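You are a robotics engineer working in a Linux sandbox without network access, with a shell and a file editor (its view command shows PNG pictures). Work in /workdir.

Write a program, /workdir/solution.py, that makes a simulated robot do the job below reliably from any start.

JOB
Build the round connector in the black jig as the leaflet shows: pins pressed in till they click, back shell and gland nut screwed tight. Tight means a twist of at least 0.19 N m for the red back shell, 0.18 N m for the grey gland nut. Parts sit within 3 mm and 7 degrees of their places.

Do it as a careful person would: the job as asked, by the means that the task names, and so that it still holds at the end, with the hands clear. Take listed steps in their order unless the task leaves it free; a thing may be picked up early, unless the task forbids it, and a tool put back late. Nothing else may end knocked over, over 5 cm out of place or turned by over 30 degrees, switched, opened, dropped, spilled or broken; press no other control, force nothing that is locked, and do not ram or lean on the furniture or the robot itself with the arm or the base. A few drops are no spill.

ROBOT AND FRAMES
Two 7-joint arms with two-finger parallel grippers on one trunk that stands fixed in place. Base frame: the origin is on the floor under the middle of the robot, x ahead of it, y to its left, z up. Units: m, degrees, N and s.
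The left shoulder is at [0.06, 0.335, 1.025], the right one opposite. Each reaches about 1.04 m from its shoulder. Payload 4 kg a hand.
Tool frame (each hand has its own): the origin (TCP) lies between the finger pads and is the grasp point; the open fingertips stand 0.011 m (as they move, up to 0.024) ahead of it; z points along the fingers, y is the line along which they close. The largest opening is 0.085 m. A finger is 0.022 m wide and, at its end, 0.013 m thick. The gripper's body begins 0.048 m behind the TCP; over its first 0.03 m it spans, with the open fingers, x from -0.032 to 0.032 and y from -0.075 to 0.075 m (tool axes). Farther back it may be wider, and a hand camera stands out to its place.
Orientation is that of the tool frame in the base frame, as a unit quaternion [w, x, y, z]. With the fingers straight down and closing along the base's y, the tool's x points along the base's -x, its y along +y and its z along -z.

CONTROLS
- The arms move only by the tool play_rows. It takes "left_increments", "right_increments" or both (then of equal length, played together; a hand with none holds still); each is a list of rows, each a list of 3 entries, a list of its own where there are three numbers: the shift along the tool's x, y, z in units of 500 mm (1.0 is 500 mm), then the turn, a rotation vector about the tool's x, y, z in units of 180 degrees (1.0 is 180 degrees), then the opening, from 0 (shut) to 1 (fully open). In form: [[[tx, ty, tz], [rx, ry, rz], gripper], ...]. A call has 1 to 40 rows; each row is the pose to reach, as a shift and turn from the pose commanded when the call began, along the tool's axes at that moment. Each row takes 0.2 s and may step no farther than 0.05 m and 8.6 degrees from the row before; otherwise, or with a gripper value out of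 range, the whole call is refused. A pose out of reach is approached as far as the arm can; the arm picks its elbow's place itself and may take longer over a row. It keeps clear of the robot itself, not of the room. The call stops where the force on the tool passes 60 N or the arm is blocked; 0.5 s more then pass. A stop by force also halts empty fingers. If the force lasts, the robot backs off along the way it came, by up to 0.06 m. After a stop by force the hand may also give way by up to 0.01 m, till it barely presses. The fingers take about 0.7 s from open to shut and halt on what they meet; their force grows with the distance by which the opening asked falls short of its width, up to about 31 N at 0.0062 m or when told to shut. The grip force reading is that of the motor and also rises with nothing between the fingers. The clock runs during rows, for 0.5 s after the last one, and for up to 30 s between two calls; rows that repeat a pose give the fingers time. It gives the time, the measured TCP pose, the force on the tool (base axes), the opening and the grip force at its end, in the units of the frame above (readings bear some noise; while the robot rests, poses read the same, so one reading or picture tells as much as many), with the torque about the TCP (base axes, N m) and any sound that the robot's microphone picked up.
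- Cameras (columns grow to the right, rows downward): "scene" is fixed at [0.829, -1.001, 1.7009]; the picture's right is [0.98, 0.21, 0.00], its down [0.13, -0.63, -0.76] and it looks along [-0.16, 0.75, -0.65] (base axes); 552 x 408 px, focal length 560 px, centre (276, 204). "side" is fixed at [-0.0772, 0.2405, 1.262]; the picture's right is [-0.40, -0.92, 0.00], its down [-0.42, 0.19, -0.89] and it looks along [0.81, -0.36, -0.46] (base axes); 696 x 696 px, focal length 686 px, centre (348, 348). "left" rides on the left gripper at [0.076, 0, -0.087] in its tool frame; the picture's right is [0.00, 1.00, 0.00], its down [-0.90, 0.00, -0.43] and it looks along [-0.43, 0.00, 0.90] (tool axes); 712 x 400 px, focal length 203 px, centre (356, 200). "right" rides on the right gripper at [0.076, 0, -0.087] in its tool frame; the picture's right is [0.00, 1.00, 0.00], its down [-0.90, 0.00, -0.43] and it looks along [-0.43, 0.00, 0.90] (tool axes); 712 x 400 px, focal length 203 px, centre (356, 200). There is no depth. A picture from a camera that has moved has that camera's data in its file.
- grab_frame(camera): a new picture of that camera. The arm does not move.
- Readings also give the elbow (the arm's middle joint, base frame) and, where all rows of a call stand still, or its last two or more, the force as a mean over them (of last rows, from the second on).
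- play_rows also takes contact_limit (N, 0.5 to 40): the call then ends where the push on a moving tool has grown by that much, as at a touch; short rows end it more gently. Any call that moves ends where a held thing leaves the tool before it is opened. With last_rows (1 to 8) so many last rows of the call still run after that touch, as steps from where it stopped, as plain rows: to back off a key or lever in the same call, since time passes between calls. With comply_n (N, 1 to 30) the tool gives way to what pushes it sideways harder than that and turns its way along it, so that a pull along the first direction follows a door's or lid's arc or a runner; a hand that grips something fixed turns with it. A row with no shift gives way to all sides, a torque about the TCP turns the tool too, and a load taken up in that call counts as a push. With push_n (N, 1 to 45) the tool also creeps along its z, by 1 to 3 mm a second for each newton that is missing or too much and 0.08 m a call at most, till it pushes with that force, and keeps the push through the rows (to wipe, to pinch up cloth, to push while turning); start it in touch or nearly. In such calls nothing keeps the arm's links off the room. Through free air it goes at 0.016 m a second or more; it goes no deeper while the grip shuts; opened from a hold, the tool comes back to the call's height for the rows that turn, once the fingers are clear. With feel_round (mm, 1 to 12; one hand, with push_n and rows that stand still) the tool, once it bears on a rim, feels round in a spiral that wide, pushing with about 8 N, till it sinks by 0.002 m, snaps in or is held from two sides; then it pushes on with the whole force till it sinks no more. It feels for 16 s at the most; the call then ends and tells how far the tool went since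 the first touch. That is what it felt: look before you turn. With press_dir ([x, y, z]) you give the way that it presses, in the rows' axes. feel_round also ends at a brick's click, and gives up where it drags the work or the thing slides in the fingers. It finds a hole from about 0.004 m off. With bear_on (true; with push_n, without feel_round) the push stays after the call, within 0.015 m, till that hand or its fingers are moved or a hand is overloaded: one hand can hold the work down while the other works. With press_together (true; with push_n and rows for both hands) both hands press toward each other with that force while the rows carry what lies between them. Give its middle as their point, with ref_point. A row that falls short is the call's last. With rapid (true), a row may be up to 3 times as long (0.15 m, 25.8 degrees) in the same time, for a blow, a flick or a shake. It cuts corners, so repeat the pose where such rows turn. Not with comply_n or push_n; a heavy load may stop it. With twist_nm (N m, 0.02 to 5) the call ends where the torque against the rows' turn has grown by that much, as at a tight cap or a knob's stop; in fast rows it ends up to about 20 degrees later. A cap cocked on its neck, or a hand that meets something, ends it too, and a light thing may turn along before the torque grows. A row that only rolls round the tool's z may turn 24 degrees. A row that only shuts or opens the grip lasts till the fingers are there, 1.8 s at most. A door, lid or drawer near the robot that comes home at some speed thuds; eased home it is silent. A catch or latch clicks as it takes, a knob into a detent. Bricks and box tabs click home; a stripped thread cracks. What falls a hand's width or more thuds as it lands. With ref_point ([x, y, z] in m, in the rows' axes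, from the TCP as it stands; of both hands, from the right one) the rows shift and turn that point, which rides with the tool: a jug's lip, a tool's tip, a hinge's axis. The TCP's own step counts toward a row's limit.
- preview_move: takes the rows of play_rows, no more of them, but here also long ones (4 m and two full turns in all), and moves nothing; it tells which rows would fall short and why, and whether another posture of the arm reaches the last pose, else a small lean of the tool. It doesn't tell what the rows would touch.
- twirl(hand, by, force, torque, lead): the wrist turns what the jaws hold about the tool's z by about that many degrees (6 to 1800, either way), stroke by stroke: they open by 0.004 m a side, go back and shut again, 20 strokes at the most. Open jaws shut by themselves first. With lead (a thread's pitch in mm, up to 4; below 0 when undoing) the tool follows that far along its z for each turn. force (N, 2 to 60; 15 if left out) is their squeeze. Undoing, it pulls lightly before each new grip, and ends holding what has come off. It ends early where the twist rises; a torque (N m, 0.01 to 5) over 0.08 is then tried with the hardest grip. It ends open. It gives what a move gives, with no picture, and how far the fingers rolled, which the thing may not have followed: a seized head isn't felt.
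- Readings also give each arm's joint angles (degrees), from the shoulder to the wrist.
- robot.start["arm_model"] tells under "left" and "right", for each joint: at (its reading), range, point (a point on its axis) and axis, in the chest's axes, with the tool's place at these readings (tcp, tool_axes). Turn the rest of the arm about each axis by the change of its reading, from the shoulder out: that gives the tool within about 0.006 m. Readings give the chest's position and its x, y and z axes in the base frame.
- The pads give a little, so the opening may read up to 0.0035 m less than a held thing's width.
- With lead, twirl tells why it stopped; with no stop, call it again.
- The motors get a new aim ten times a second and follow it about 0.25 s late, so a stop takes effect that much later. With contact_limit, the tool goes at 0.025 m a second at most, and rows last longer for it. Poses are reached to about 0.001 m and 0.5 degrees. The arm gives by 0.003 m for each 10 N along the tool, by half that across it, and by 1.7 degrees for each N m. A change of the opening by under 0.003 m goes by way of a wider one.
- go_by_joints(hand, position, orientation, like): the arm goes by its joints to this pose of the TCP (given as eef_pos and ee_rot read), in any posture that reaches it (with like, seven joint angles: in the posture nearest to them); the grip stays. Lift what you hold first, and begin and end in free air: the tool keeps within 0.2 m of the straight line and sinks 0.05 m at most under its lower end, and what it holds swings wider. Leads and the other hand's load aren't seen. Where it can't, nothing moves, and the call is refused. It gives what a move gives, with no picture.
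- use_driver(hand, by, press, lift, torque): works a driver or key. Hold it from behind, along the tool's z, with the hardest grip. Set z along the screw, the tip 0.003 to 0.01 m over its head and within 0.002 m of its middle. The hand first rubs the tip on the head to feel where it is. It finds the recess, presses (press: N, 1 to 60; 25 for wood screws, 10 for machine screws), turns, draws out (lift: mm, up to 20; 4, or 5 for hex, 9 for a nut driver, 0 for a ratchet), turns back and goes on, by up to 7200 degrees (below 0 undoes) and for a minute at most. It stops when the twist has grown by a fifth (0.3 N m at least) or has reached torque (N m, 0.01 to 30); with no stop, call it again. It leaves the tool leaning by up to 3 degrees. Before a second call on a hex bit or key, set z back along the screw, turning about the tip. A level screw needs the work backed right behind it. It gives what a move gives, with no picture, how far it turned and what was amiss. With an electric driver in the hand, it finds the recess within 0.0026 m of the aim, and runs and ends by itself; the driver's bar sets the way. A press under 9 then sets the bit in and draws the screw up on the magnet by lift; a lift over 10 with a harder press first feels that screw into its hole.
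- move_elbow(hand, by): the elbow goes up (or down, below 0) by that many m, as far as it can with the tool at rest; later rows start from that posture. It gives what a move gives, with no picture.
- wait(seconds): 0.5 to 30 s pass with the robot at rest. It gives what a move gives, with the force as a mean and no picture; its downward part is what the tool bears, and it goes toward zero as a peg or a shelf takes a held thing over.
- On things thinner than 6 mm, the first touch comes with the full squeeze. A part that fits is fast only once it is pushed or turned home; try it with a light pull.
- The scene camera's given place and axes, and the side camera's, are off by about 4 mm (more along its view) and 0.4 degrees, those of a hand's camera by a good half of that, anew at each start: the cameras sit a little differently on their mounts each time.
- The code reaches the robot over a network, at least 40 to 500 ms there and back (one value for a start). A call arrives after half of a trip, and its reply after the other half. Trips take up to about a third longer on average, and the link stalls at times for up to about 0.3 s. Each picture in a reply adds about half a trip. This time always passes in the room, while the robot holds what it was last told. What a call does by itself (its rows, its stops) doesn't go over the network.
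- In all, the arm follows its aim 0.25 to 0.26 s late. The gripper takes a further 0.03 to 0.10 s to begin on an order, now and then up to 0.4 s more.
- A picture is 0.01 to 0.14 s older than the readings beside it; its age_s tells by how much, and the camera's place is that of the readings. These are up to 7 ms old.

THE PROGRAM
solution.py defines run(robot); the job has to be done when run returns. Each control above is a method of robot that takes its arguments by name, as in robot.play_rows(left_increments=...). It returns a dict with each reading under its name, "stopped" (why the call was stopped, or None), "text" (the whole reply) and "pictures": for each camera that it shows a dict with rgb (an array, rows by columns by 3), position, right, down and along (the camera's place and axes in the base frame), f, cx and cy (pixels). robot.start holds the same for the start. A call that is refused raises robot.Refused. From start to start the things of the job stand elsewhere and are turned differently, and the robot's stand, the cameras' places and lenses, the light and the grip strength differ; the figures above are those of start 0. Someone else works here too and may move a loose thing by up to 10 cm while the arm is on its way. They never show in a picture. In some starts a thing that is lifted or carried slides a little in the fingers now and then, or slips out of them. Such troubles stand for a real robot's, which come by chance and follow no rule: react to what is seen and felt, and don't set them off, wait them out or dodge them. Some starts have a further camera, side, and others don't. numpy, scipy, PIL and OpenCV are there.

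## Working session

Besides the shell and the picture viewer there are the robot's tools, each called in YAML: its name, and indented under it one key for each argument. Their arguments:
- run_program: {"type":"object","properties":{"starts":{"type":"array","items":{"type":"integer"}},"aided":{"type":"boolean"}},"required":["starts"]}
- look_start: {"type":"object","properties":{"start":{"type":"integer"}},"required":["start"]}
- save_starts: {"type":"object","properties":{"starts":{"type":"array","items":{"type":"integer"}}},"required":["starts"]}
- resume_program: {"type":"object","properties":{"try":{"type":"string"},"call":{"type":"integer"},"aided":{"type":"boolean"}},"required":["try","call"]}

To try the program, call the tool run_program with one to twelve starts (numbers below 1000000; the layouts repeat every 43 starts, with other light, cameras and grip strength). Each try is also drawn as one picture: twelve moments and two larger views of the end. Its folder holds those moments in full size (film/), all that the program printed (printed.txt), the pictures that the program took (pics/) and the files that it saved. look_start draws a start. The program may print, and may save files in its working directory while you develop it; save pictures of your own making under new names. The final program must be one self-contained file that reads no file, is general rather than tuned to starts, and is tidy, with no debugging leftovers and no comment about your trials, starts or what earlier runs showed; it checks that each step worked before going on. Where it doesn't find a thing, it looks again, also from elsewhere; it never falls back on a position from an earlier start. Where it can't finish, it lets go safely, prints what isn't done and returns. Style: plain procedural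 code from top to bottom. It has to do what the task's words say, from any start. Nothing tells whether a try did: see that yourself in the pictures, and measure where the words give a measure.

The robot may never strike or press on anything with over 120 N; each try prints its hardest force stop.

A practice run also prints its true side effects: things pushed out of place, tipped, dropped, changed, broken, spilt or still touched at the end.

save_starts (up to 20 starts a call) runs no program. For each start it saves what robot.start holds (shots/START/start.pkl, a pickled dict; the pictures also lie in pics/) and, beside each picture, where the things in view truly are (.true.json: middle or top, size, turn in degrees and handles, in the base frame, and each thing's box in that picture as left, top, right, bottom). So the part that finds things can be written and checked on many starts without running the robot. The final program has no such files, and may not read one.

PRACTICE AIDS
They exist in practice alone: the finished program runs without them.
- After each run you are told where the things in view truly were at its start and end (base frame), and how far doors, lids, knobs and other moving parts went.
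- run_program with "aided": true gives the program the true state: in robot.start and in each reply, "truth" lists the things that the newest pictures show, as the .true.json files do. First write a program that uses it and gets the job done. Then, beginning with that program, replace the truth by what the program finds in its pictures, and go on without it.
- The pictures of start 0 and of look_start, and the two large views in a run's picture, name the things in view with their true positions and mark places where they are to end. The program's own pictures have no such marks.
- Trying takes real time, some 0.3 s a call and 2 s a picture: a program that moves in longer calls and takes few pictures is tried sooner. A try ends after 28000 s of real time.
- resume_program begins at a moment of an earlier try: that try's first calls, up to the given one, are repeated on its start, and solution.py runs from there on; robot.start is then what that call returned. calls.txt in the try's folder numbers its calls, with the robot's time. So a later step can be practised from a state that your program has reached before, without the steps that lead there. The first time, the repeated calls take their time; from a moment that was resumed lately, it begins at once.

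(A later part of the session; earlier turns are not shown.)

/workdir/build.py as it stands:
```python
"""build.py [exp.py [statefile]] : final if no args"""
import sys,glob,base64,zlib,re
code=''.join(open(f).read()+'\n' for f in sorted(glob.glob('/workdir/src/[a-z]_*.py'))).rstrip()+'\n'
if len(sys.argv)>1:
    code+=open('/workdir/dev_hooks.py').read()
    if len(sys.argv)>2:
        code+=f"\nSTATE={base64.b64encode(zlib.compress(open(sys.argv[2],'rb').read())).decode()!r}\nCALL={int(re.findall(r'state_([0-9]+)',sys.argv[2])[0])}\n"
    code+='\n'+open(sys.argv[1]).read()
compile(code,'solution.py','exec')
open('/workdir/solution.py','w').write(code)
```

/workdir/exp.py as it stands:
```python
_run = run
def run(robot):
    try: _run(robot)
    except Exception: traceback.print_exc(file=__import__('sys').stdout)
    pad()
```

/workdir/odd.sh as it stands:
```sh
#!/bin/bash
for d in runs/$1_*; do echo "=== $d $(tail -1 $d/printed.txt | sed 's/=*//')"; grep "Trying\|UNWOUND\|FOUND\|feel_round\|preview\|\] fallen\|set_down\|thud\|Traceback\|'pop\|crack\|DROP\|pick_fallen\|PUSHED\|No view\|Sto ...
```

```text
truly, at the start (base frame, m): flanged shell middle [0.558, -0.056, 0.759], turned 31.0 degrees; orange insert middle [0.462, 0.111, 0.753], turned 48.0 degrees; white pin spacer middle [0.773, -0.264, 0.746], turned 127.0 degrees; black rubber seal middle [0.789, -0.052, 0.751], turned -91.0 degrees; yellow clamp ring middle [0.759, 0.051, 0.746], turned -106.0 degrees; green earth pin middle [0.648, 0.133, 0.777], turned -45.0 degrees; brass pin middle [0.6, 0.181, 0.778], turned -45.0 degrees; brass pin middle [0.624, 0.157, 0.778], turned -45.0 degrees; brass pin middle [0.672, 0.109, 0.778], turned -45.0 degrees; brass pin middle [0.696, 0.085, 0.778],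 turned -45.0 degrees; red back shell middle [0.703, -0.136, 0.778], turned 43.0 degrees; grey gland nut middle [0.872, -0.118, 0.753], turned -53.0 degrees; pin rack middle [0.648, 0.133, 0.765], turned -45.0 degrees; leaflet middle [0.829, 0.237, 0.873], turned -48.0 degrees
truly, at the end (base frame, m): flanged shell middle [0.644, 0.007, 0.763], turned -44.0 degrees; orange insert middle [0.645, 0.008, 0.783], turned -46.0 degrees; white pin spacer middle [0.644, 0.008, 0.802], turned 169.0 degrees; black rubber seal middle [0.644, 0.007, 0.845], turned -108.0 degrees; yellow clamp ring middle [0.644, 0.007, 0.852], turned -107.0 degrees; green earth pin middle [0.654, 0.017, 0.783], turned -91.0 degrees; brass pin middle [0.657, 0.0, 0.785], turned -30.0 degrees; brass pin middle [0.641, -0.007, 0.785], turned -48.0 degrees; brass pin middle [0.63, 0.005, 0.785], turned -45.0 degrees; brass pin middle [0.638, 0.02, 0.785], turned -39.0 degrees; red back shell middle [0.644, 0.007, 0.808], turned 90.0 degrees; grey gland nut middle [0.644, 0.007, 0.849], turned -115.0 degrees; door lever middle [0.573, 0.731, 1.021], turned to -0.0 degrees (shut 0.0, open 40.0); door middle [0.369, 0.935, 0.999], turned to 0.0 degrees (shut 0.0, open 100.0)
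truly, parts that move: door lever turns from 0 (shut) to 40 (open) degrees: -0 at the start, -0 to -0 on the way, -0 at the end; door turns from 0 (shut) to 100 (open) degrees: 0 at the start, 0 to 0 on the way, 0 at the end
[-0.09  0.01  0.09] ERR [-0.2  0.6  0.1] tilt 0 dyaw -0.0
The connector is built.
============================================================================================================================================================================================================================================================================================================================================================================================================================================================================================================================================================================================================================================================================================================================================================================================================================================================================================================================================================================================================================================================================================================================================================================================================================================================================================================================================================================================================================================================================================================================================================================================================================================================================================================================================================================================================================================================================================================================================================================================================================================================================================================================================================================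==================================================================================================================================================================================================================================================================================================================== built 12 t 886.2

start 2170: the program ran to its end; ended at 860 s after 365 calls; force stops 0; side effects: none; picture: runs/035_start2170/film.png
truly, at the start (base frame, m): flanged shell middle [0.782, -0.087, 0.759], turned 111.0 degrees; orange insert middle [0.473, 0.197, 0.753], turned -120.0 degrees; white pin spacer middle [0.788, -0.261, 0.746], turned -50.0 degrees; black rubber seal middle [0.662, -0.24, 0.751], turned -105.0 degrees; yellow clamp ring middle [0.702, -0.175, 0.746], turned 12.0 degrees; green earth pin middle [0.503, 0.017, 0.777], turned -57.0 degrees; brass pin middle [0.466, 0.074, 0.778], turned -57.0 degrees; brass pin middle [0.485, 0.045, 0.778], turned -57.0 degrees; brass pin middle [0.522, -0.012, 0.778], turned -57.0 degrees; brass pin middle [0.54, -0.04, 0.778], turned -57.0 degrees; red back shell middle [0.703, 0.006, 0.778], turned 102.0 degrees; grey gland nut middle [0.603, -0.21, 0.753], turned -116.0 degrees; pin rack middle [0.503, 0.017, 0.765], turned -57.0 degrees
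truly, at the end (base frame, m): flanged shell middle [0.643, -0.064, 0.763], turned -44.0 degrees; orange insert middle [0.645, -0.063, 0.783], turned -44.0 degrees; white pin spacer middle [0.644, -0.064, 0.802], turned -44.0 degrees; black rubber seal middle [0.644, -0.064, 0.845], turned -90.0 degrees; yellow clamp ring middle [0.645, -0.064, 0.852], turned 29.0 degrees; green earth pin middle [0.654, -0.053, 0.783], turned -105.0 degrees; brass pin middle [0.657, -0.07, 0.785], turned -100.0 degrees; brass pin middle [0.642, -0.078, 0.785], turned -74.0 degrees; brass pin middle [0.629, -0.066, 0.785], turned -67.0 degrees; brass pin middle [0.637, -0.051, 0.785], turned -57.0 degrees; red back shell middle [0.643, -0.064, 0.808], turned 90.0 degrees; grey gland nut middle [0.643, -0.064, 0.849], turned -119.0 degrees; door middle [0.369, 0.864, 0.999], turned to 0.0 degrees (shut 0.0, open 100.0)
truly, parts that move: door turns from 0 (shut) to 100 (open) degrees: 0 at the start, 0 to 0 on the way, 0 at the end
off [-0.72  0.21  0.28] ERR [0.1 0.2 0.3] tilt 0 dyaw 0.0
The connector is built.
================================================================================================================================================================================================================================================================================================================================================================================================================================================================================================================================================================================================================================================================================================================================================================================================================================================================================================================================================================================================================================================================================================================================================================================================================================================================================================================================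================================================================================================================================================================================================================================================================================================================================================================================================================================================================================================================================================================================================================================================================================================================================================================================================================================================================================================================================================================================================================================================================================================================================================================ built 12 t 860.2

start 2173: the program ran to its end; ended at 863 s after 298 calls; force stops 0; side effects: none; picture: runs/035_start2173/film.png
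truly, at the start (base frame, m): flanged shell middle [0.421, 0.061, 0.759], turned -137.0 degrees; orange insert middle [0.584, -0.157, 0.753], turned -30.0 degrees; white pin spacer middle [0.933, -0.186, 0.746], turned -130.0 degrees; black rubber seal middle [0.785, -0.178, 0.751], turned 141.0 degrees; yellow clamp ring middle [0.717, -0.129, 0.746], turned 154.0 degrees; green earth pin middle [0.521, 0.099, 0.777], turned -61.0 degrees; brass pin middle [0.488, 0.159, 0.778], turned -61.0 degrees; brass pin middle [0.504, 0.129, 0.778], turned -61.0 degrees; brass pin middle [0.537, 0.07, 0.778], turned -61.0 degrees; brass pin middle [0.554, 0.04, 0.778], turned -61.0 degrees; red back shell middle [0.636, -0.304, 0.778], turned -13.0 degrees; grey gland nut middle [0.664, -0.205, 0.753], turned 170.0 degrees; pin rack middle [0.521, 0.099, 0.765], turned -61.0 degrees; leaflet middle [0.769, 0.093, 0.873], turned -43.0 degrees
truly, at the end (base frame, m): flanged shell middle [0.573, -0.064, 0.763], turned -44.0 degrees; orange insert middle [0.574, -0.063, 0.783], turned -45.0 degrees; white pin spacer middle [0.573, -0.064, 0.802], turned -45.0 degrees; black rubber seal middle [0.572, -0.063, 0.845], turned 169.0 degrees; yellow clamp ring middle [0.572, -0.063, 0.852], turned 168.0 degrees; green earth pin middle [0.583, -0.054, 0.783], turned -103.0 degrees; brass pin middle [0.585, -0.07, 0.785], turned -36.0 degrees; brass pin middle [0.57, -0.078, 0.785], turned -67.0 degrees; brass pin middle [0.558, -0.066, 0.785], turned -78.0 degrees; brass pin middle [0.566, -0.051, 0.785], turned -63.0 degrees; red back shell middle [0.573, -0.064, 0.808], turned 18.0 degrees; grey gland nut middle [0.573, -0.064, 0.849], turned 163.0 degrees; door middle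 [0.298, 0.864, 0.999], turned to 0.0 degrees (shut 0.0, open 100.0)
truly, parts that move: door turns from 0 (shut) to 100 (open) degrees: 0 at the start, 0 to 0 on the way, 0 at the end
ff [0.15 0.45 0.21] ERR [-0.6  1.   0.4] tilt 0 dyaw -0.0
The connector is built.
=================================================================================================================================================================================================================================================================================================================================================================================================================================================================================================================================================================================================================================================================================================================================================================================================================================================================================================================================================================================================================================================================================================================================================================================================================================================================================================================================================================================================================================================================================================================================================================================================================================================================================================================================================================================================================================================================================================================================================================================================================================================================================================================================================================================================================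=============================================================================================================================================================================================================================================================================== built 12 t 863.0

start 2176: the program ran to its end; ended at 829 s after 337 calls; force stops 0; side effects: none; picture: runs/035_start2176/film.png
truly, at the start (base frame, m): flanged shell middle [0.463, 0.343, 0.759], turned -67.0 degrees; orange insert middle [0.578, 0.204, 0.753], turned -128.0 degrees; white pin spacer middle [0.702, -0.093, 0.746], turned 85.0 degrees; black rubber seal middle [0.765, -0.129, 0.751], turned 133.0 degrees; yellow clamp ring middle [0.526, 0.065, 0.746], turned 15.0 degrees; green earth pin middle [0.44, 0.206, 0.777], turned -32.0 degrees; brass pin middle [0.383, 0.242, 0.778], turned -32.0 degrees; brass pin middle [0.412, 0.224, 0.778], turned -32.0 degrees; brass pin middle [0.469, 0.189, 0.778], turned -32.0 degrees; brass pin middle [0.498, 0.171, 0.778], turned -32.0 degrees; red back shell middle [0.772, 0.003, 0.778], turned 130.0 degrees; grey gland nut middle [0.581, -0.006, 0.753], turned -36.0 degrees; leaflet middle [0.737, 0.345, 0.873], turned -38.0 degrees; pin rack middle [0.44, 0.206, 0.765], turned -32.0 degrees
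truly, at the end (base frame, m): flanged shell middle [0.608, 0.113, 0.763], turned -44.0 degrees; orange insert middle [0.609, 0.114, 0.783], turned -43.0 degrees; white pin spacer middle [0.608, 0.113, 0.802], turned 29.0 degrees; black rubber seal middle [0.607, 0.113, 0.845], turned 102.0 degrees; yellow clamp ring middle [0.607, 0.113, 0.852], turned 30.0 degrees; green earth pin middle [0.618, 0.123, 0.783], turned -4.0 degrees; brass pin middle [0.621, 0.107, 0.785], turned -34.0 degrees; brass pin middle [0.606, 0.098, 0.785], turned -51.0 degrees; brass pin middle [0.594, 0.11, 0.785], turned -35.0 degrees; brass pin middle [0.601, 0.126, 0.785], turned -53.0 degrees; red back shell middle [0.608, 0.113, 0.808], turned 101.0 degrees; grey gland nut middle [0.608, 0.113, 0.849], turned -43.0 degrees; door lever middle [0.538, 0.837, 1.021], turned to -0.0 degrees (shut 0.0, open 40.0)
truly, parts that move: door lever turns from 0 (shut) to 40 (open) degrees: -0 at the start, -0 to -0 on the way, -0 at the end
off [0.16 0.78 0.28] ERR [-0.1  0.3  0.4] tilt 0 dyaw 0.0
The connector is built.
=================================================================================================================================================================================================================================================================================================================================================================================================================================================================================================================================================================================================================================================================================================================================================================================================================================================================================================================================================================================================================================================================================================================================================================================================================================================================================================================================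=============================================================================================================================================================================================================================================================================================================================================================================================================================================================================================================================================================================================================================================================================================================================================================================================================================================================================================================================================================================================================================================================================================================================================================== built 12 t 828.9

start 2179: the program ran to its end; ended at 920 s after 338 calls; force stops 0; side effects: none; picture: runs/035_start2179/film.png
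truly, at the start (base frame, m): flanged shell middle [0.426, 0.013, 0.759], turned -125.0 degrees; orange insert middle [0.37, 0.075, 0.753], turned 180.0 degrees; white pin spacer middle [0.675, -0.237, 0.746], turned 25.0 degrees; black rubber seal middle [0.677, 0.067, 0.751], turned 6.0 degrees; yellow clamp ring middle [0.492, -0.062, 0.746], turned -93.0 degrees; green earth pin middle [0.49, 0.2, 0.777], turned -62.0 degrees; brass pin middle [0.458, 0.26, 0.778], turned -62.0 degrees; brass pin middle [0.474, 0.23, 0.778], turned -62.0 degrees; brass pin middle [0.506, 0.17, 0.778], turned -62.0 degrees; brass pin middle [0.522, 0.14, 0.778], turned -62.0 degrees; red back shell middle [0.59, -0.128, 0.778], turned 66.0 degrees; grey gland nut middle [0.743, -0.131, 0.753], turned -170.0 degrees; pin rack middle [0.49, 0.2, 0.765], turned -62.0 degrees; leaflet middle [0.754, 0.227, 0.873], turned -40.0 degrees; door lever middle [0.503, 0.731, 1.021], turned to -0.0 degrees (shut 0.0, open 40.0)
truly, at the end (base frame, m): flanged shell middle [0.573, 0.007, 0.763], turned -44.0 degrees; orange insert middle [0.574, 0.008, 0.783], turned -44.0 degrees; white pin spacer middle [0.573, 0.007, 0.802], turned 28.0 degrees; black rubber seal middle [0.573, 0.006, 0.845], turned -7.0 degrees; yellow clamp ring middle [0.573, 0.007, 0.852], turned -76.0 degrees; green earth pin middle [0.583, 0.017, 0.783], turned -93.0 degrees; brass pin middle [0.586, 0.001, 0.785], turned -77.0 degrees; brass pin middle [0.571, -0.007, 0.785], turned -79.0 degrees; brass pin middle [0.559, 0.004, 0.785], turned -76.0 degrees; brass pin middle [0.566, 0.02, 0.785], turned -62.0 degrees; red back shell middle [0.573, 0.007, 0.808], turned 82.0 degrees; grey gland nut middle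 [0.573, 0.007, 0.849], turned 153.0 degrees; door lever middle [0.503, 0.731, 1.021], turned to -0.0 degrees (shut 0.0, open 40.0); door middle [0.298, 0.935, 0.999], turned to 0.0 degrees (shut 0.0, open 100.0)
truly, parts that move: door lever turns from 0 (shut) to 40 (open) degrees: -0 at the start, -0 to -0 on the way, -0 at the end; door turns from 0 (shut) to 100 (open) degrees: 0 at the start, 0 to 0 on the way, 0 at the end
off [0.27 0.63 0.19] ERR [-0.9 -0.1  0.2] tilt 0 dyaw 0.0
The connector is built.
=======================================================================================================================================================================================================================================================================================================================================================================================================================================================================================================================================================================================================================================================================================================================================================================================================================================================================================================================================================================================================================================================================================================================================================================================================================================================================================================================================================================================================================================================================================================================================================================================================================================================================================================================================================================================================================================================================================================================================================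========================================================================================================================================================================================================================================================================================================================================================================================================================================================================================================================================= built 12 t 919.5

start 2182: the program ran to its end; ended at 858 s after 361 calls; force stops 0; side effects: none; picture: runs/035_start2182/film.png
truly, at the start (base frame, m): flanged shell middle [0.668, -0.187, 0.759], turned -107.0 degrees; orange insert middle [0.349, 0.072, 0.753], turned 146.0 degrees; white pin spacer middle [0.643, 0.042, 0.746], turned 19.0 degrees; black rubber seal middle [0.765, -0.164, 0.751], turned -157.0 degrees; yellow clamp ring middle [0.931, -0.202, 0.746], turned 150.0 degrees; green earth pin middle [0.478, -0.014, 0.777], turned -22.0 degrees; brass pin middle [0.415, 0.011, 0.778], turned -22.0 degrees; brass pin middle [0.446, -0.001, 0.778], turned -22.0 degrees; brass pin middle [0.51, -0.026, 0.778], turned -22.0 degrees; brass pin middle [0.541, -0.039, 0.778], turned -22.0 degrees; red back shell middle [0.85, -0.242, 0.778], turned 122.0 degrees; grey gland nut middle [0.865, -0.138, 0.753], turned 161.0 degrees; pin rack middle [0.478, -0.014, 0.765], turned -22.0 degrees
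truly, at the end (base frame, m): flanged shell middle [0.643, -0.064, 0.763], turned -45.0 degrees; orange insert middle [0.645, -0.062, 0.783], turned -43.0 degrees; white pin spacer middle [0.644, -0.064, 0.802], turned 29.0 degrees; black rubber seal middle [0.644, -0.064, 0.845], turned -141.0 degrees; yellow clamp ring middle [0.644, -0.064, 0.852], turned -137.0 degrees; green earth pin middle [0.654, -0.053, 0.783], turned 0.0 degrees; brass pin middle [0.657, -0.07, 0.785], turned 21.0 degrees; brass pin middle [0.642, -0.078, 0.785], turned 26.0 degrees; brass pin middle [0.629, -0.066, 0.785], turned -51.0 degrees; brass pin middle [0.637, -0.051, 0.785], turned -36.0 degrees; red back shell middle [0.643, -0.064, 0.808], turned 137.0 degrees; grey gland nut middle [0.643, -0.064, 0.849], turned 160.0 degrees; door middle [0.369, 0.864, 0.999], turned to 0.0 degrees (shut 0.0, open 100.0)
truly, parts that move: door turns from 0 (shut) to 100 (open) degrees: 0 at the start, 0 to 0 on the way, 0 at the end
ff [-0.11  0.39  0.23] ERR [0.4 1.  0.3] tilt 0 dyaw -0.0
The connector is built.
====================================================================================================================================================================================================================================================================================================================================================================================================================================================================================================================================================================================================================================================================================================================================================================================================================================================================================================================================================================================================================================================================================================================================================================================================================================================================================================================================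============================================================================================================================================================================================================================================================================================================================================================================================================================================================================================================================================================================================================================================================================================================================================================================================================================================================================================================================================================================================================================================================================================================================================================ built 12 t 857.7

start 2185: the program ran to its end; ended at 1014 s after 428 calls; force stops 0; side effects: none; picture: runs/035_start2185/film.png
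truly, at the start (base frame, m): flanged shell middle [0.729, -0.017, 0.759], turned -104.0 degrees; orange insert middle [0.485, 0.019, 0.753], turned 119.0 degrees; white pin spacer middle [0.553, -0.025, 0.746], turned -6.0 degrees; black rubber seal middle [0.682, -0.07, 0.751], turned 135.0 degrees; yellow clamp ring middle [0.771, -0.228, 0.746], turned 46.0 degrees; green earth pin middle [0.429, 0.16, 0.777], turned -39.0 degrees; brass pin middle [0.376, 0.203, 0.778], turned -39.0 degrees; brass pin middle [0.402, 0.182, 0.778], turned -39.0 degrees; brass pin middle [0.455, 0.139, 0.778], turned -39.0 degrees; brass pin middle [0.482, 0.117, 0.778], turned -39.0 degrees; red back shell middle [0.902, -0.031, 0.778], turned 103.0 degrees; grey gland nut middle [0.809, -0.127, 0.753], turned -113.0 degrees; pin rack middle [0.429, 0.16, 0.765], turned -39.0 degrees; leaflet middle [0.735, 0.297, 0.873], turned -49.0 degrees
truly, at the end (base frame, m): flanged shell middle [0.608, 0.042, 0.763], turned -44.0 degrees; orange insert middle [0.61, 0.043, 0.783], turned -44.0 degrees; white pin spacer middle [0.608, 0.042, 0.802], turned 28.0 degrees; black rubber seal middle [0.608, 0.042, 0.845], turned 115.0 degrees; yellow clamp ring middle [0.609, 0.042, 0.852], turned 78.0 degrees; green earth pin middle [0.619, 0.052, 0.783], turned 63.0 degrees; brass pin middle [0.621, 0.036, 0.785], turned -64.0 degrees; brass pin middle [0.606, 0.028, 0.785], turned -63.0 degrees; brass pin middle [0.594, 0.04, 0.785], turned -67.0 degrees; brass pin middle [0.602, 0.055, 0.785], turned -50.0 degrees; red back shell middle [0.608, 0.042, 0.808], turned 164.0 degrees; grey gland nut middle [0.608, 0.042, 0.849], turned -124.0 degrees; door lever middle [0.538, 0.766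, 1.021], turned to -0.0 degrees (shut 0.0, open 40.0); door middle [0.334, 0.97, 0.999], turned to 0.0 degrees (shut 0.0, open 100.0)
truly, parts that move: door lever turns from 0 (shut) to 40 (open) degrees: -0 at the start, -0 to -0 on the way, -0 at the end; door turns from 0 (shut) to 100 (open) degrees: 0 at the start, 0 to 0 on the way, 0 at the end
-0.07 -0.41  0.18] ERR [-0.5 -0.   0.2] tilt 0 dyaw -0.0
The connector is built.
======================================================================================================================================================================================================================================================================================================================================================================================================================================================================================================================================================================================================================================================================================================================================================================================================================================================================================================================================================================================================================================================================================================================================================================================================================================================================================================================================================================================================================================================================================================================================================================================================================================================================================================================================================================================================================================================================================================================================================================================================================================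========================================================================================================================================================================================================================================================================================================================================================================================================================================================== built 12 t 1013.8
```

```bash
cd /workdir && ./odd.sh 035 170; for d in runs/035_*; do echo $d $(grep -c snap $d/printed.txt) $(grep -c "torque asked" $d/printed.txt); done
```

```text
=== runs/035_start2152  built 12 t 881.2
[3 27s] UNWOUND [-0. 15.  1. 82. -0. 83.  1.]
[210 379s] set_down spacer (498.8 298.8 739.8 y80.0 t0.0) lean 30
[254 461s] set_down back (498.8 298.8 739.8 y-40.0 t0.0) lean 30
[344 723s] set_down nut (623.8 -1.2 739.8 y40.0 t0.0) lean 61
=== runs/035_start2155  built 12 t 838.1
[223 387s] set_down spacer (563.8 71.2 739.8 y-0.0 t0.0) lean 30
[317 645s] set_down ring (663.8 -203.8 739.8 y-0.0 t0.0) lean 10
[339 679s] play_rows 'it sank and bears again, or is held from two sides', 'the right tool went since the first touch': '[-0.0009, -0.001, -0.0085]', 'push': "{'push_n': 
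=== runs/035_start2158  built 12 t 1185.9
[30 106s] set_down shell (387.5 -177.5 739.8 y120.0 t0.0) lean -1
Trying again: the arm was stopped on its way: the held thing left the tool
[85 231s] fallen insert (370.2 -194.7 770.4 y129.8 t85.4) q 0.01 colour 0.00 ERR [66.3 54.7 20.1] tilt 0 dyaw -101.2
[125 382s] fallen insert (295.8 -237.1 740.5 y-128.6 t0.5) q 0.73 colour 0.70 ERR [-0.7 -0.3  0.4] tilt 0 dyaw 0.4
[125 382s] FOUND insert (295.8 -237.3 739.8 y-128.6 t0.0) ERR [-0.8 -0.4 -0.2] tilt 0 dyaw 0.4
[241 608s] play_rows {'the right tool went since the first touch': '[0.003, -0.0035, -0.0028]', 'push': "{'push_n': 10, 'feel_round': 4} z873.0"} [0.1, 0.9, 6.8] w 0.0094
[328 759s] set_down spacer (362.5 -102.5 739.8 y80.0 t0.0) lean 9
=== runs/035_start2161  built 12 t 923.1
Trying again: the insert slipped out of the fingers
[72 172s] fallen insert (296.8 169.0 740.5 y127.3 t0.6) q 0.70 colour 0.76 ERR [-0.5 -0.1  0.5] tilt 0 dyaw -0.7
[72 172s] FOUND insert (296.9 168.9 740.0 y127.2 t0.0) ERR [-0.5 -0.2 -0. ] tilt 0 dyaw -0.8
[145 326s] play_rows {'the left tool went since the first touch': '[0.0018, 0.0032, -0.0031]', 'push': "{'push_n': 10, 'feel_round': 4} z872.9"} [0.0, -1.1, 6.6] w 0.0101
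[268 520s] set_down back (440.0 95.0 740.0 y-60.0 t0.0) lean 30
[330 732s] set_down ring (440.0 70.0 740.0 y-20.0 t0.0) lean 10
=== runs/035_start2164  built 12 t 843.6
Trying again: the earth slipped out of the fingers
[82 175s] FOUND earth (466.8 198.0 743.8 y0.0 t0.0) ERR [-1.2  1.  -0.2] tilt 0 dyaw 0.0
[268 596s] set_down seal (432.5 -127.5 739.8 y-0.0 t0.0) lean 10
[284 627s] play_rows 'it sank and bears again, or is held from two sides', 'the left tool went since the first touch': '[-0.0011, 0.0, -0.0111]', 'push': "{'push_n': 10, 
=== runs/035_start2167  built 12 t 886.2
[207 359s] set_down spacer (503.8 91.2 739.8 y100.0 t0.0) lean 10
[243 428s] set_down back (503.8 91.2 739.8 y40.0 t0.0) lean 20
[280 596s] set_down seal (528.8 91.2 739.8 y-20.0 t0.0) lean 30
[321 664s] set_down ring (503.8 91.2 739.8 y0.0 t0.0) lean 11
[368 740s] set_down nut (503.8 66.2 739.8 y-40.0 t0.0) lean 50
=== runs/035_start2170  built 12 t 860.2
[31 99s] set_down shell (586.3 73.7 739.8 y140.0 t0.0) lean 20
[208 398s] set_down spacer (586.3 73.7 739.8 y60.0 t0.0) lean 10
[250 467s] set_down back (586.3 73.7 739.8 y-0.0 t0.0) lean 10
[325 689s] play_rows 'it sank and bears again, or is held from two sides', 'the right tool went since the first touch': '[0.0001, -0.0001, -0.0094]', 'push': "{'push_n': 
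=== runs/035_start2173  built 12 t 863.0
[178 406s] set_down spacer (431.2 26.3 740.0 y80.0 t0.0) lean 40
[227 622s] set_down seal (431.2 1.3 740.0 y40.0 t0.0) lean 10
=== runs/035_start2176  built 12 t 828.9
[191 362s] set_down spacer (516.6 272.5 739.9 y-0.0 t0.0) lean 20
[223 422s] set_down back (491.6 297.5 739.9 y-20.0 t0.0) lean 20
[261 604s] set_down seal (566.6 247.5 739.9 y-20.0 t0.0) lean 30
=== runs/035_start2179  built 12 t 919.5
[195 425s] set_down spacer (436.3 66.6 739.8 y60.0 t0.0) lean 0
[314 762s] set_down nut (436.3 66.6 739.8 y-20.0 t0.0) lean 30
=== runs/035_start2182  built 12 t 857.7
[222 414s] set_down back (531.3 101.2 739.9 y40.0 t0.0) lean 20
[260 582s] set_down seal (706.3 -198.8 739.9 y0.0 t0.0) lean 10
[302 653s] set_down ring (706.3 -198.8 739.9 y60.0 t0.0) lean 40
[338 717s] set_down nut (706.3 -198.8 739.9 y-0.0 t0.0) lean 30
=== runs/035_start2185  built 12 t 1013.8
[31 96s] set_down shell (698.8 -146.3 739.8 y-120.0 t0.0) lean 11
Trying again: the insert slipped out of the fingers
[83 193s] fallen insert (487.9 23.7 740.4 y116.4 t0.4) q 0.67 colour 0.74 ERR [-0.7 -0.2  0.4] tilt 0 dyaw -0.6
[83 193s] FOUND insert (487.9 23.5 739.8 y116.5 t0.0) ERR [-0.7 -0.3 -0.2] tilt 0 dyaw -0.5
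[278 529s] set_down back (698.8 -146.3 739.8 y40.0 t0.0) lean 40
Trying again: the arm was stopped on its way: the held thing left the tool
[335 729s] fallen seal (684.8 -0.3 740.3 y120.0 t0.5) q 0.80 colour 0.93 ERR [-0.1 -0.3  0.3] tilt 0 dyaw 0.0
[335 729s] FOUND seal (684.9 -0.3 739.8 y115.6 t0.0) ERR [-0.1 -0.3 -0.2] tilt 0 dyaw -0.0
[383 830s] play_rows 'it sank and bears again, or is held from two sides', 'the right tool went since the first touch': '[-0.0031, -0.0013, -0.0069]', 'push': "{'push_n':
[408 868s] set_down nut (673.8 -96.3 739.8 y0.0 t0.0) lean 20
runs/035_start2152 5 4
runs/035_start2155 5 4
runs/035_start2158 5 4
runs/035_start2161 5 4
runs/035_start2164 5 4
runs/035_start2167 5 4
runs/035_start2170 5 4
runs/035_start2173 5 4
runs/035_start2176 5 4
runs/035_start2179 5 4
runs/035_start2182 5 4
runs/035_start2185 5 4
```

```bash
cd /workdir && grep -n "^\[2[2-5][0-9] " runs/035_start2158/printed.txt | cut -c1-200 | head -40; echo; grep -n "^\[1[3-5][0-9] " runs/035_start2161/printed.txt | cut -c1-200 | head -40
```

```text
97:[220 561s] look_for brass 2 True (476.2 -197.5 746.8 y91.6 t0.0) q 0.87
98:[220 561s]        ERR [ 0.2 -0.5  0.3] tilt 0 dyaw 0.0
99:[220 561s] rack (474.5 -163.7 739.8 y91.6 t0.0) [{'centre': [0.476, -0.163, 0.765], 'yaw': -89.0, 'tilt': 0, 'foot_top_z': [0.74, 0.79]}]
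100:[220 561s] choose brass 2 right (476.2 -197.5 822.2 y-60.0 t180.0) False
101:[230 577s] picked brass 2 [ 0.52  0.1  75.54] axis [-0.06 -0.1 ]
102:[231 577s] held brass 2 q 0.77 [ 5.89 -0.01 80.46] axis [-5.29  0.07] w 0.0094
103:[231 577s]        ERR [-1.1  1.  -0.1] tilt 1 dyaw 0.0
104:[233 582s] held brass 2 q 0.69 [ 6.15  0.12 80.44] axis [-5.53  0.  ] w 0.0094
105:[233 582s]        ERR [-1.3  1.1 -1. ] tilt 4 dyaw 0.0
106:[239 590s] play_rows {'stopped': 'TOUCH z876.0'} [-0.2, -0.1, 0.7] w 0.0094
107:[240 591s] play_rows {'push': "{'push_n': 8} z875.8"} [0.0, 1.3, 7.4] w 0.0094
108:[241 608s] play_rows {'the right tool went since the first touch': '[0.003, -0.0035, -0.0028]', 'push': "{'push_n': 10, 'feel_round': 4} z873.0"} [0.1, 0.9, 6.8] w 0.0094
109:[244 611s] held brass 2 q 0.76 [ 4.25  0.02 77.32] axis [-4.09  0.09] w 0.0094
110:[244 611s]        ERR [ 0.5 -1.1  0.2] tilt 1 dyaw -0.0
111:[249 619s] set_in brass 2 [ 0.07  0.78 12.41]
112:[253 626s] play_rows {'stopped': 'TOUCH z839.9', 'heard': 'snap'} [-0.5, -0.1, 0.9] w 0.0001
113:[253 626s] touch brass 2 proud 0.0
114:[254 627s] play_rows {'push': "{'push_n': 8} z839.8"} [-1.6, -0.7, 8.4] w 0.0001
115:[255 628s] checkpoint brass 3
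116:[255 628s] choose brass 3 right (473.5 -129.7 822.2 y-75.0 t180.0) False
117:[257 633s] look_for brass 3 True (475.1 -129.2 746.8 y91.6 t0.0) q 0.82
118:[257 633s]        ERR [ 0.1 -0.2  0.3] tilt 0 dyaw 0.0
119:[257 633s] rack (474.5 -163.7 739.8 y91.6 t0.0) [{'centre': [0.476, -0.163, 0.765], 'yaw': -89.0, 'tilt': 0, 'foot_top_z': [0.74, 0.79]}]
120:[257 633s] choose brass 3 right (475.1 -129.2 822.2 y-105.0 t180.0) False
121:[259 637s] look_for brass 3 True (475.1 -129.5 746.8 y91.6 t0.0) q 0.81
122:[259 637s]        ERR [ 0.1 -0.5  0.3] tilt 0 dyaw 0.0
123:[259 637s] rack (474.5 -163.7 739.8 y91.6 t0.0) [{'centre': [0.476, -0.163, 0.765], 'yaw': -89.0, 'tilt': 0, 'foot_top_z': [0.74, 0.79]}]
124:[259 637s] choose brass 3 right (475.1 -129.5 822.2 y-105.0 t180.0) False

71:[135 297s] picked brass 1 [ 0.59 -0.11 75.63] axis [-0.34  0.11]
72:[136 297s] held brass 1 q 0.84 [ 4.93 -0.28 81.44] axis [-4.51  0.22] w 0.0098
73:[136 297s]        ERR [ 0.9  0.1 -1.5] tilt 0 dyaw -0.0
74:[138 301s] held brass 1 q 0.52 [ 5.24 -0.22 81.64] axis [-4.39  0.19] w 0.0098
75:[138 301s]        ERR [ 0.9 -1.2 -1.7] tilt 4 dyaw -0.0
76:[143 307s] play_rows {'stopped': 'TOUCH z876.4'} [1.1, -1.0, 0.4] w 0.0098
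77:[144 309s] play_rows {'push': "{'push_n': 8} z876.0"} [0.7, -0.2, 6.8] w 0.0098
78:[145 326s] play_rows {'the left tool went since the first touch': '[0.0018, 0.0032, -0.0031]', 'push': "{'push_n': 10, 'feel_round': 4} z872.9"} [0.0, -1.1, 6.6] w 0.0101
79:[148 329s] held brass 1 q 0.63 [-0.13  1.21 78.98] axis [ 0.28 -0.8 ] w 0.0096
80:[148 329s]        ERR [-0.4  0.3 -0.8] tilt 5 dyaw 0.0
81:[152 334s] set_in brass 1 [-0.98  0.15 10.45]
82:[157 341s] play_rows {'stopped': 'TOUCH z840.1', 'heard': 'snap'} [0.3, 0.1, 1.5] w 0.0002
83:[157 341s] touch brass 1 proud -0.0
84:[158 343s] play_rows {'push': "{'push_n': 8} z840.1"} [-2.5, 1.6, 8.2] w 0.0002
85:[159 344s] checkpoint brass 2
86:[159 344s] choose brass 2 left (539.5 161.3 822.4 y165.0 t180.0) False
```

```bash
cd /workdir && python build.py && python -m pyflakes solution.py 2>&1 | head; awk 'length>130' solution.py | wc -l; awk 'length>120' solution.py | wc -l; wc solution.py; python - <<'E'
import re
s=open('/workdir/solution.py').read()
names=re.findall(r'^def (\w+)',s,re.M)+re.findall(r'^([A-Z_]+) =',s,re.M)
for n in names:
    c=len(re.findall(r'\b'+n+r'\b',s))
    if c<2: print('unused',n)
E
```

```text
python3.13: No module named pyflakes
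3
34
 2065 12934 96872 solution.py
```

```bash
cd /workdir && cat ed.py && awk 'length>120 {print FILENAME":"FNR": "length}' src/*.py | tr '\n' ' '; echo; cat chaos_pins.py; cat chaos_loose.py
```

```text
def sub(p,a,b,n=1):
    p='/workdir/src/'+p if '/' not in p else p
    s=open(p).read(); assert a in s,(p,a); open(p,'w').write(s.replace(a,b) if n==0 else s.replace(a,b,n))
def cut(p,a,b,new):
    p='/workdir/src/'+p if '/' not in p else p
    s=open(p).read(); i=s.index(a); j=s.index(b,i) if b else len(s); open(p,'w').write(s[:i]+new+s[j:])
src/b_parts.py:128: 124 src/e_move.py:108: 132 src/e_move.py:122: 121 src/e_move.py:126: 132 src/e_move.py:148: 121 src/e_move.py:185: 130 src/e_move.py:193: 121 src/e_move.py:216: 123 src/e_move.py:249: 128 src/f_find.py:59: 136 src/f_find.py:88: 129 src/f_find.py:95: 123 src/g_hand.py:6: 121 src/g_hand.py:26: 123 src/g_hand.py:47: 121 src/g_hand.py:129: 124 src/g_hand.py:244: 129 src/h_mend.py:9: 123 src/h_mend.py:63: 124 src/h_mend.py:122: 121 src/h_mend.py:151: 122 src/h_mend.py:171: 123 src/h_mend.py:177: 124 src/h_mend.py:180: 128 src/h_mend.py:257: 127 src/h_mend.py:289: 128 src/h_mend.py:314: 121 src/h_mend.py:325: 125 src/h_mend.py:342: 123 src/h_mend.py:391: 125 src/i_job.py:9: 125 src/i_job.py:158: 121 src/i_job.py:219: 121 src/i_job.py:230: 121 
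import random
_travel = travel
DROP = {}
def travel(hand, goal, **k):
    h = S["held"]
    if h and DROP.pop(h["name"], 0):
        way = route(hand, goal); n = RNG.randint(1, max(1, len(way) - 3))
        glide(hand, way[:n], stride=pace() + 0.004)
        log("FORCED DROP", h["name"], n, len(way), ps(tool(hand) @ h["pose"]))
        S["opening"][hand] = h["width"] + 0.008; stay(hand, 3); set_opening(hand, 0)
        if not gripping(): raise Trouble("forced drop")
        log("still held")
    _travel(hand, goal, **k)
_run = run
def run(robot):
    global RNG, ORDER
    RNG = random.Random(str(robot.start["left_eef_pos"]))
    MODE()
    try: _run(robot)
    except Exception: traceback.print_exc(file=__import__('sys').stdout)
    pad()
def MODE():
    global ORDER
    ORDER = ORDER[:7]
    for name in RACKED: DROP[name] = 1
import random
_travel = travel
DROP = {}
def travel(hand, goal, **k):
    h = S["held"]
    if h and DROP.get(h["name"], 0) and len(route(hand, goal)) > 6 and RNG.random() < DROP[h["name"]]:
        DROP.pop(h["name"])
        way = route(hand, goal); way = [T for A, B in zip([tool(hand)] + way, way) for T in between(A, B, pace() + 0.004)]
        n = RNG.randint(1, len(way) - 1)
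        if n > 3: glide(hand, way[:n - 3], stride=pace() + 0.004)
        rows = []
        last = way[max(0, n - 3):n + 3]; last += last[-1:] * 2
        for i, T in enumerate(last):
            S["opening"][hand] = 0 if i < min(n, 3) else h["width"] + 0.010
            rows.append(row(hand, *offset(tool(hand), T)))
        P = way[n - 1] @ h["pose"]
        log("FORCED DROP", h["name"], n, len(way), ps(P), "h %.0f jig %.0f edge %.0f" % ((P[2, 3] - S["bench"]) * 1e3, apart(P, S["things"]["jig"]) * 1e3, inside_bench(P[:3, 3]) * 1e3))
        D["drop"] = P
        ask("play_rows", **{hand + "_increments": rows}); set_opening(hand, 0)
        if not gripping(): raise Trouble("forced drop")
        log("still held")
    _travel(hand, goal, **k)
def ran(r, name):
    if "drop" in D: log("FOUND ran %.0f" % (apart(D.pop("drop"), S["things"][name]) * 1e3), "edge %.0f" % (inside_bench(S["things"][name][:3, 3]) * 1e3))
spy("search", ran)
_run = run
def run(robot):
    global RNG, ORDER
    RNG = random.Random(str(robot.start["left_eef_pos"]))
    MODE()
    try: _run(robot)
    except Exception: traceback.print_exc(file=__import__('sys').stdout)
    pad()
def MODE():
    for name in LOOSE: DROP[name] = 0.8
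```

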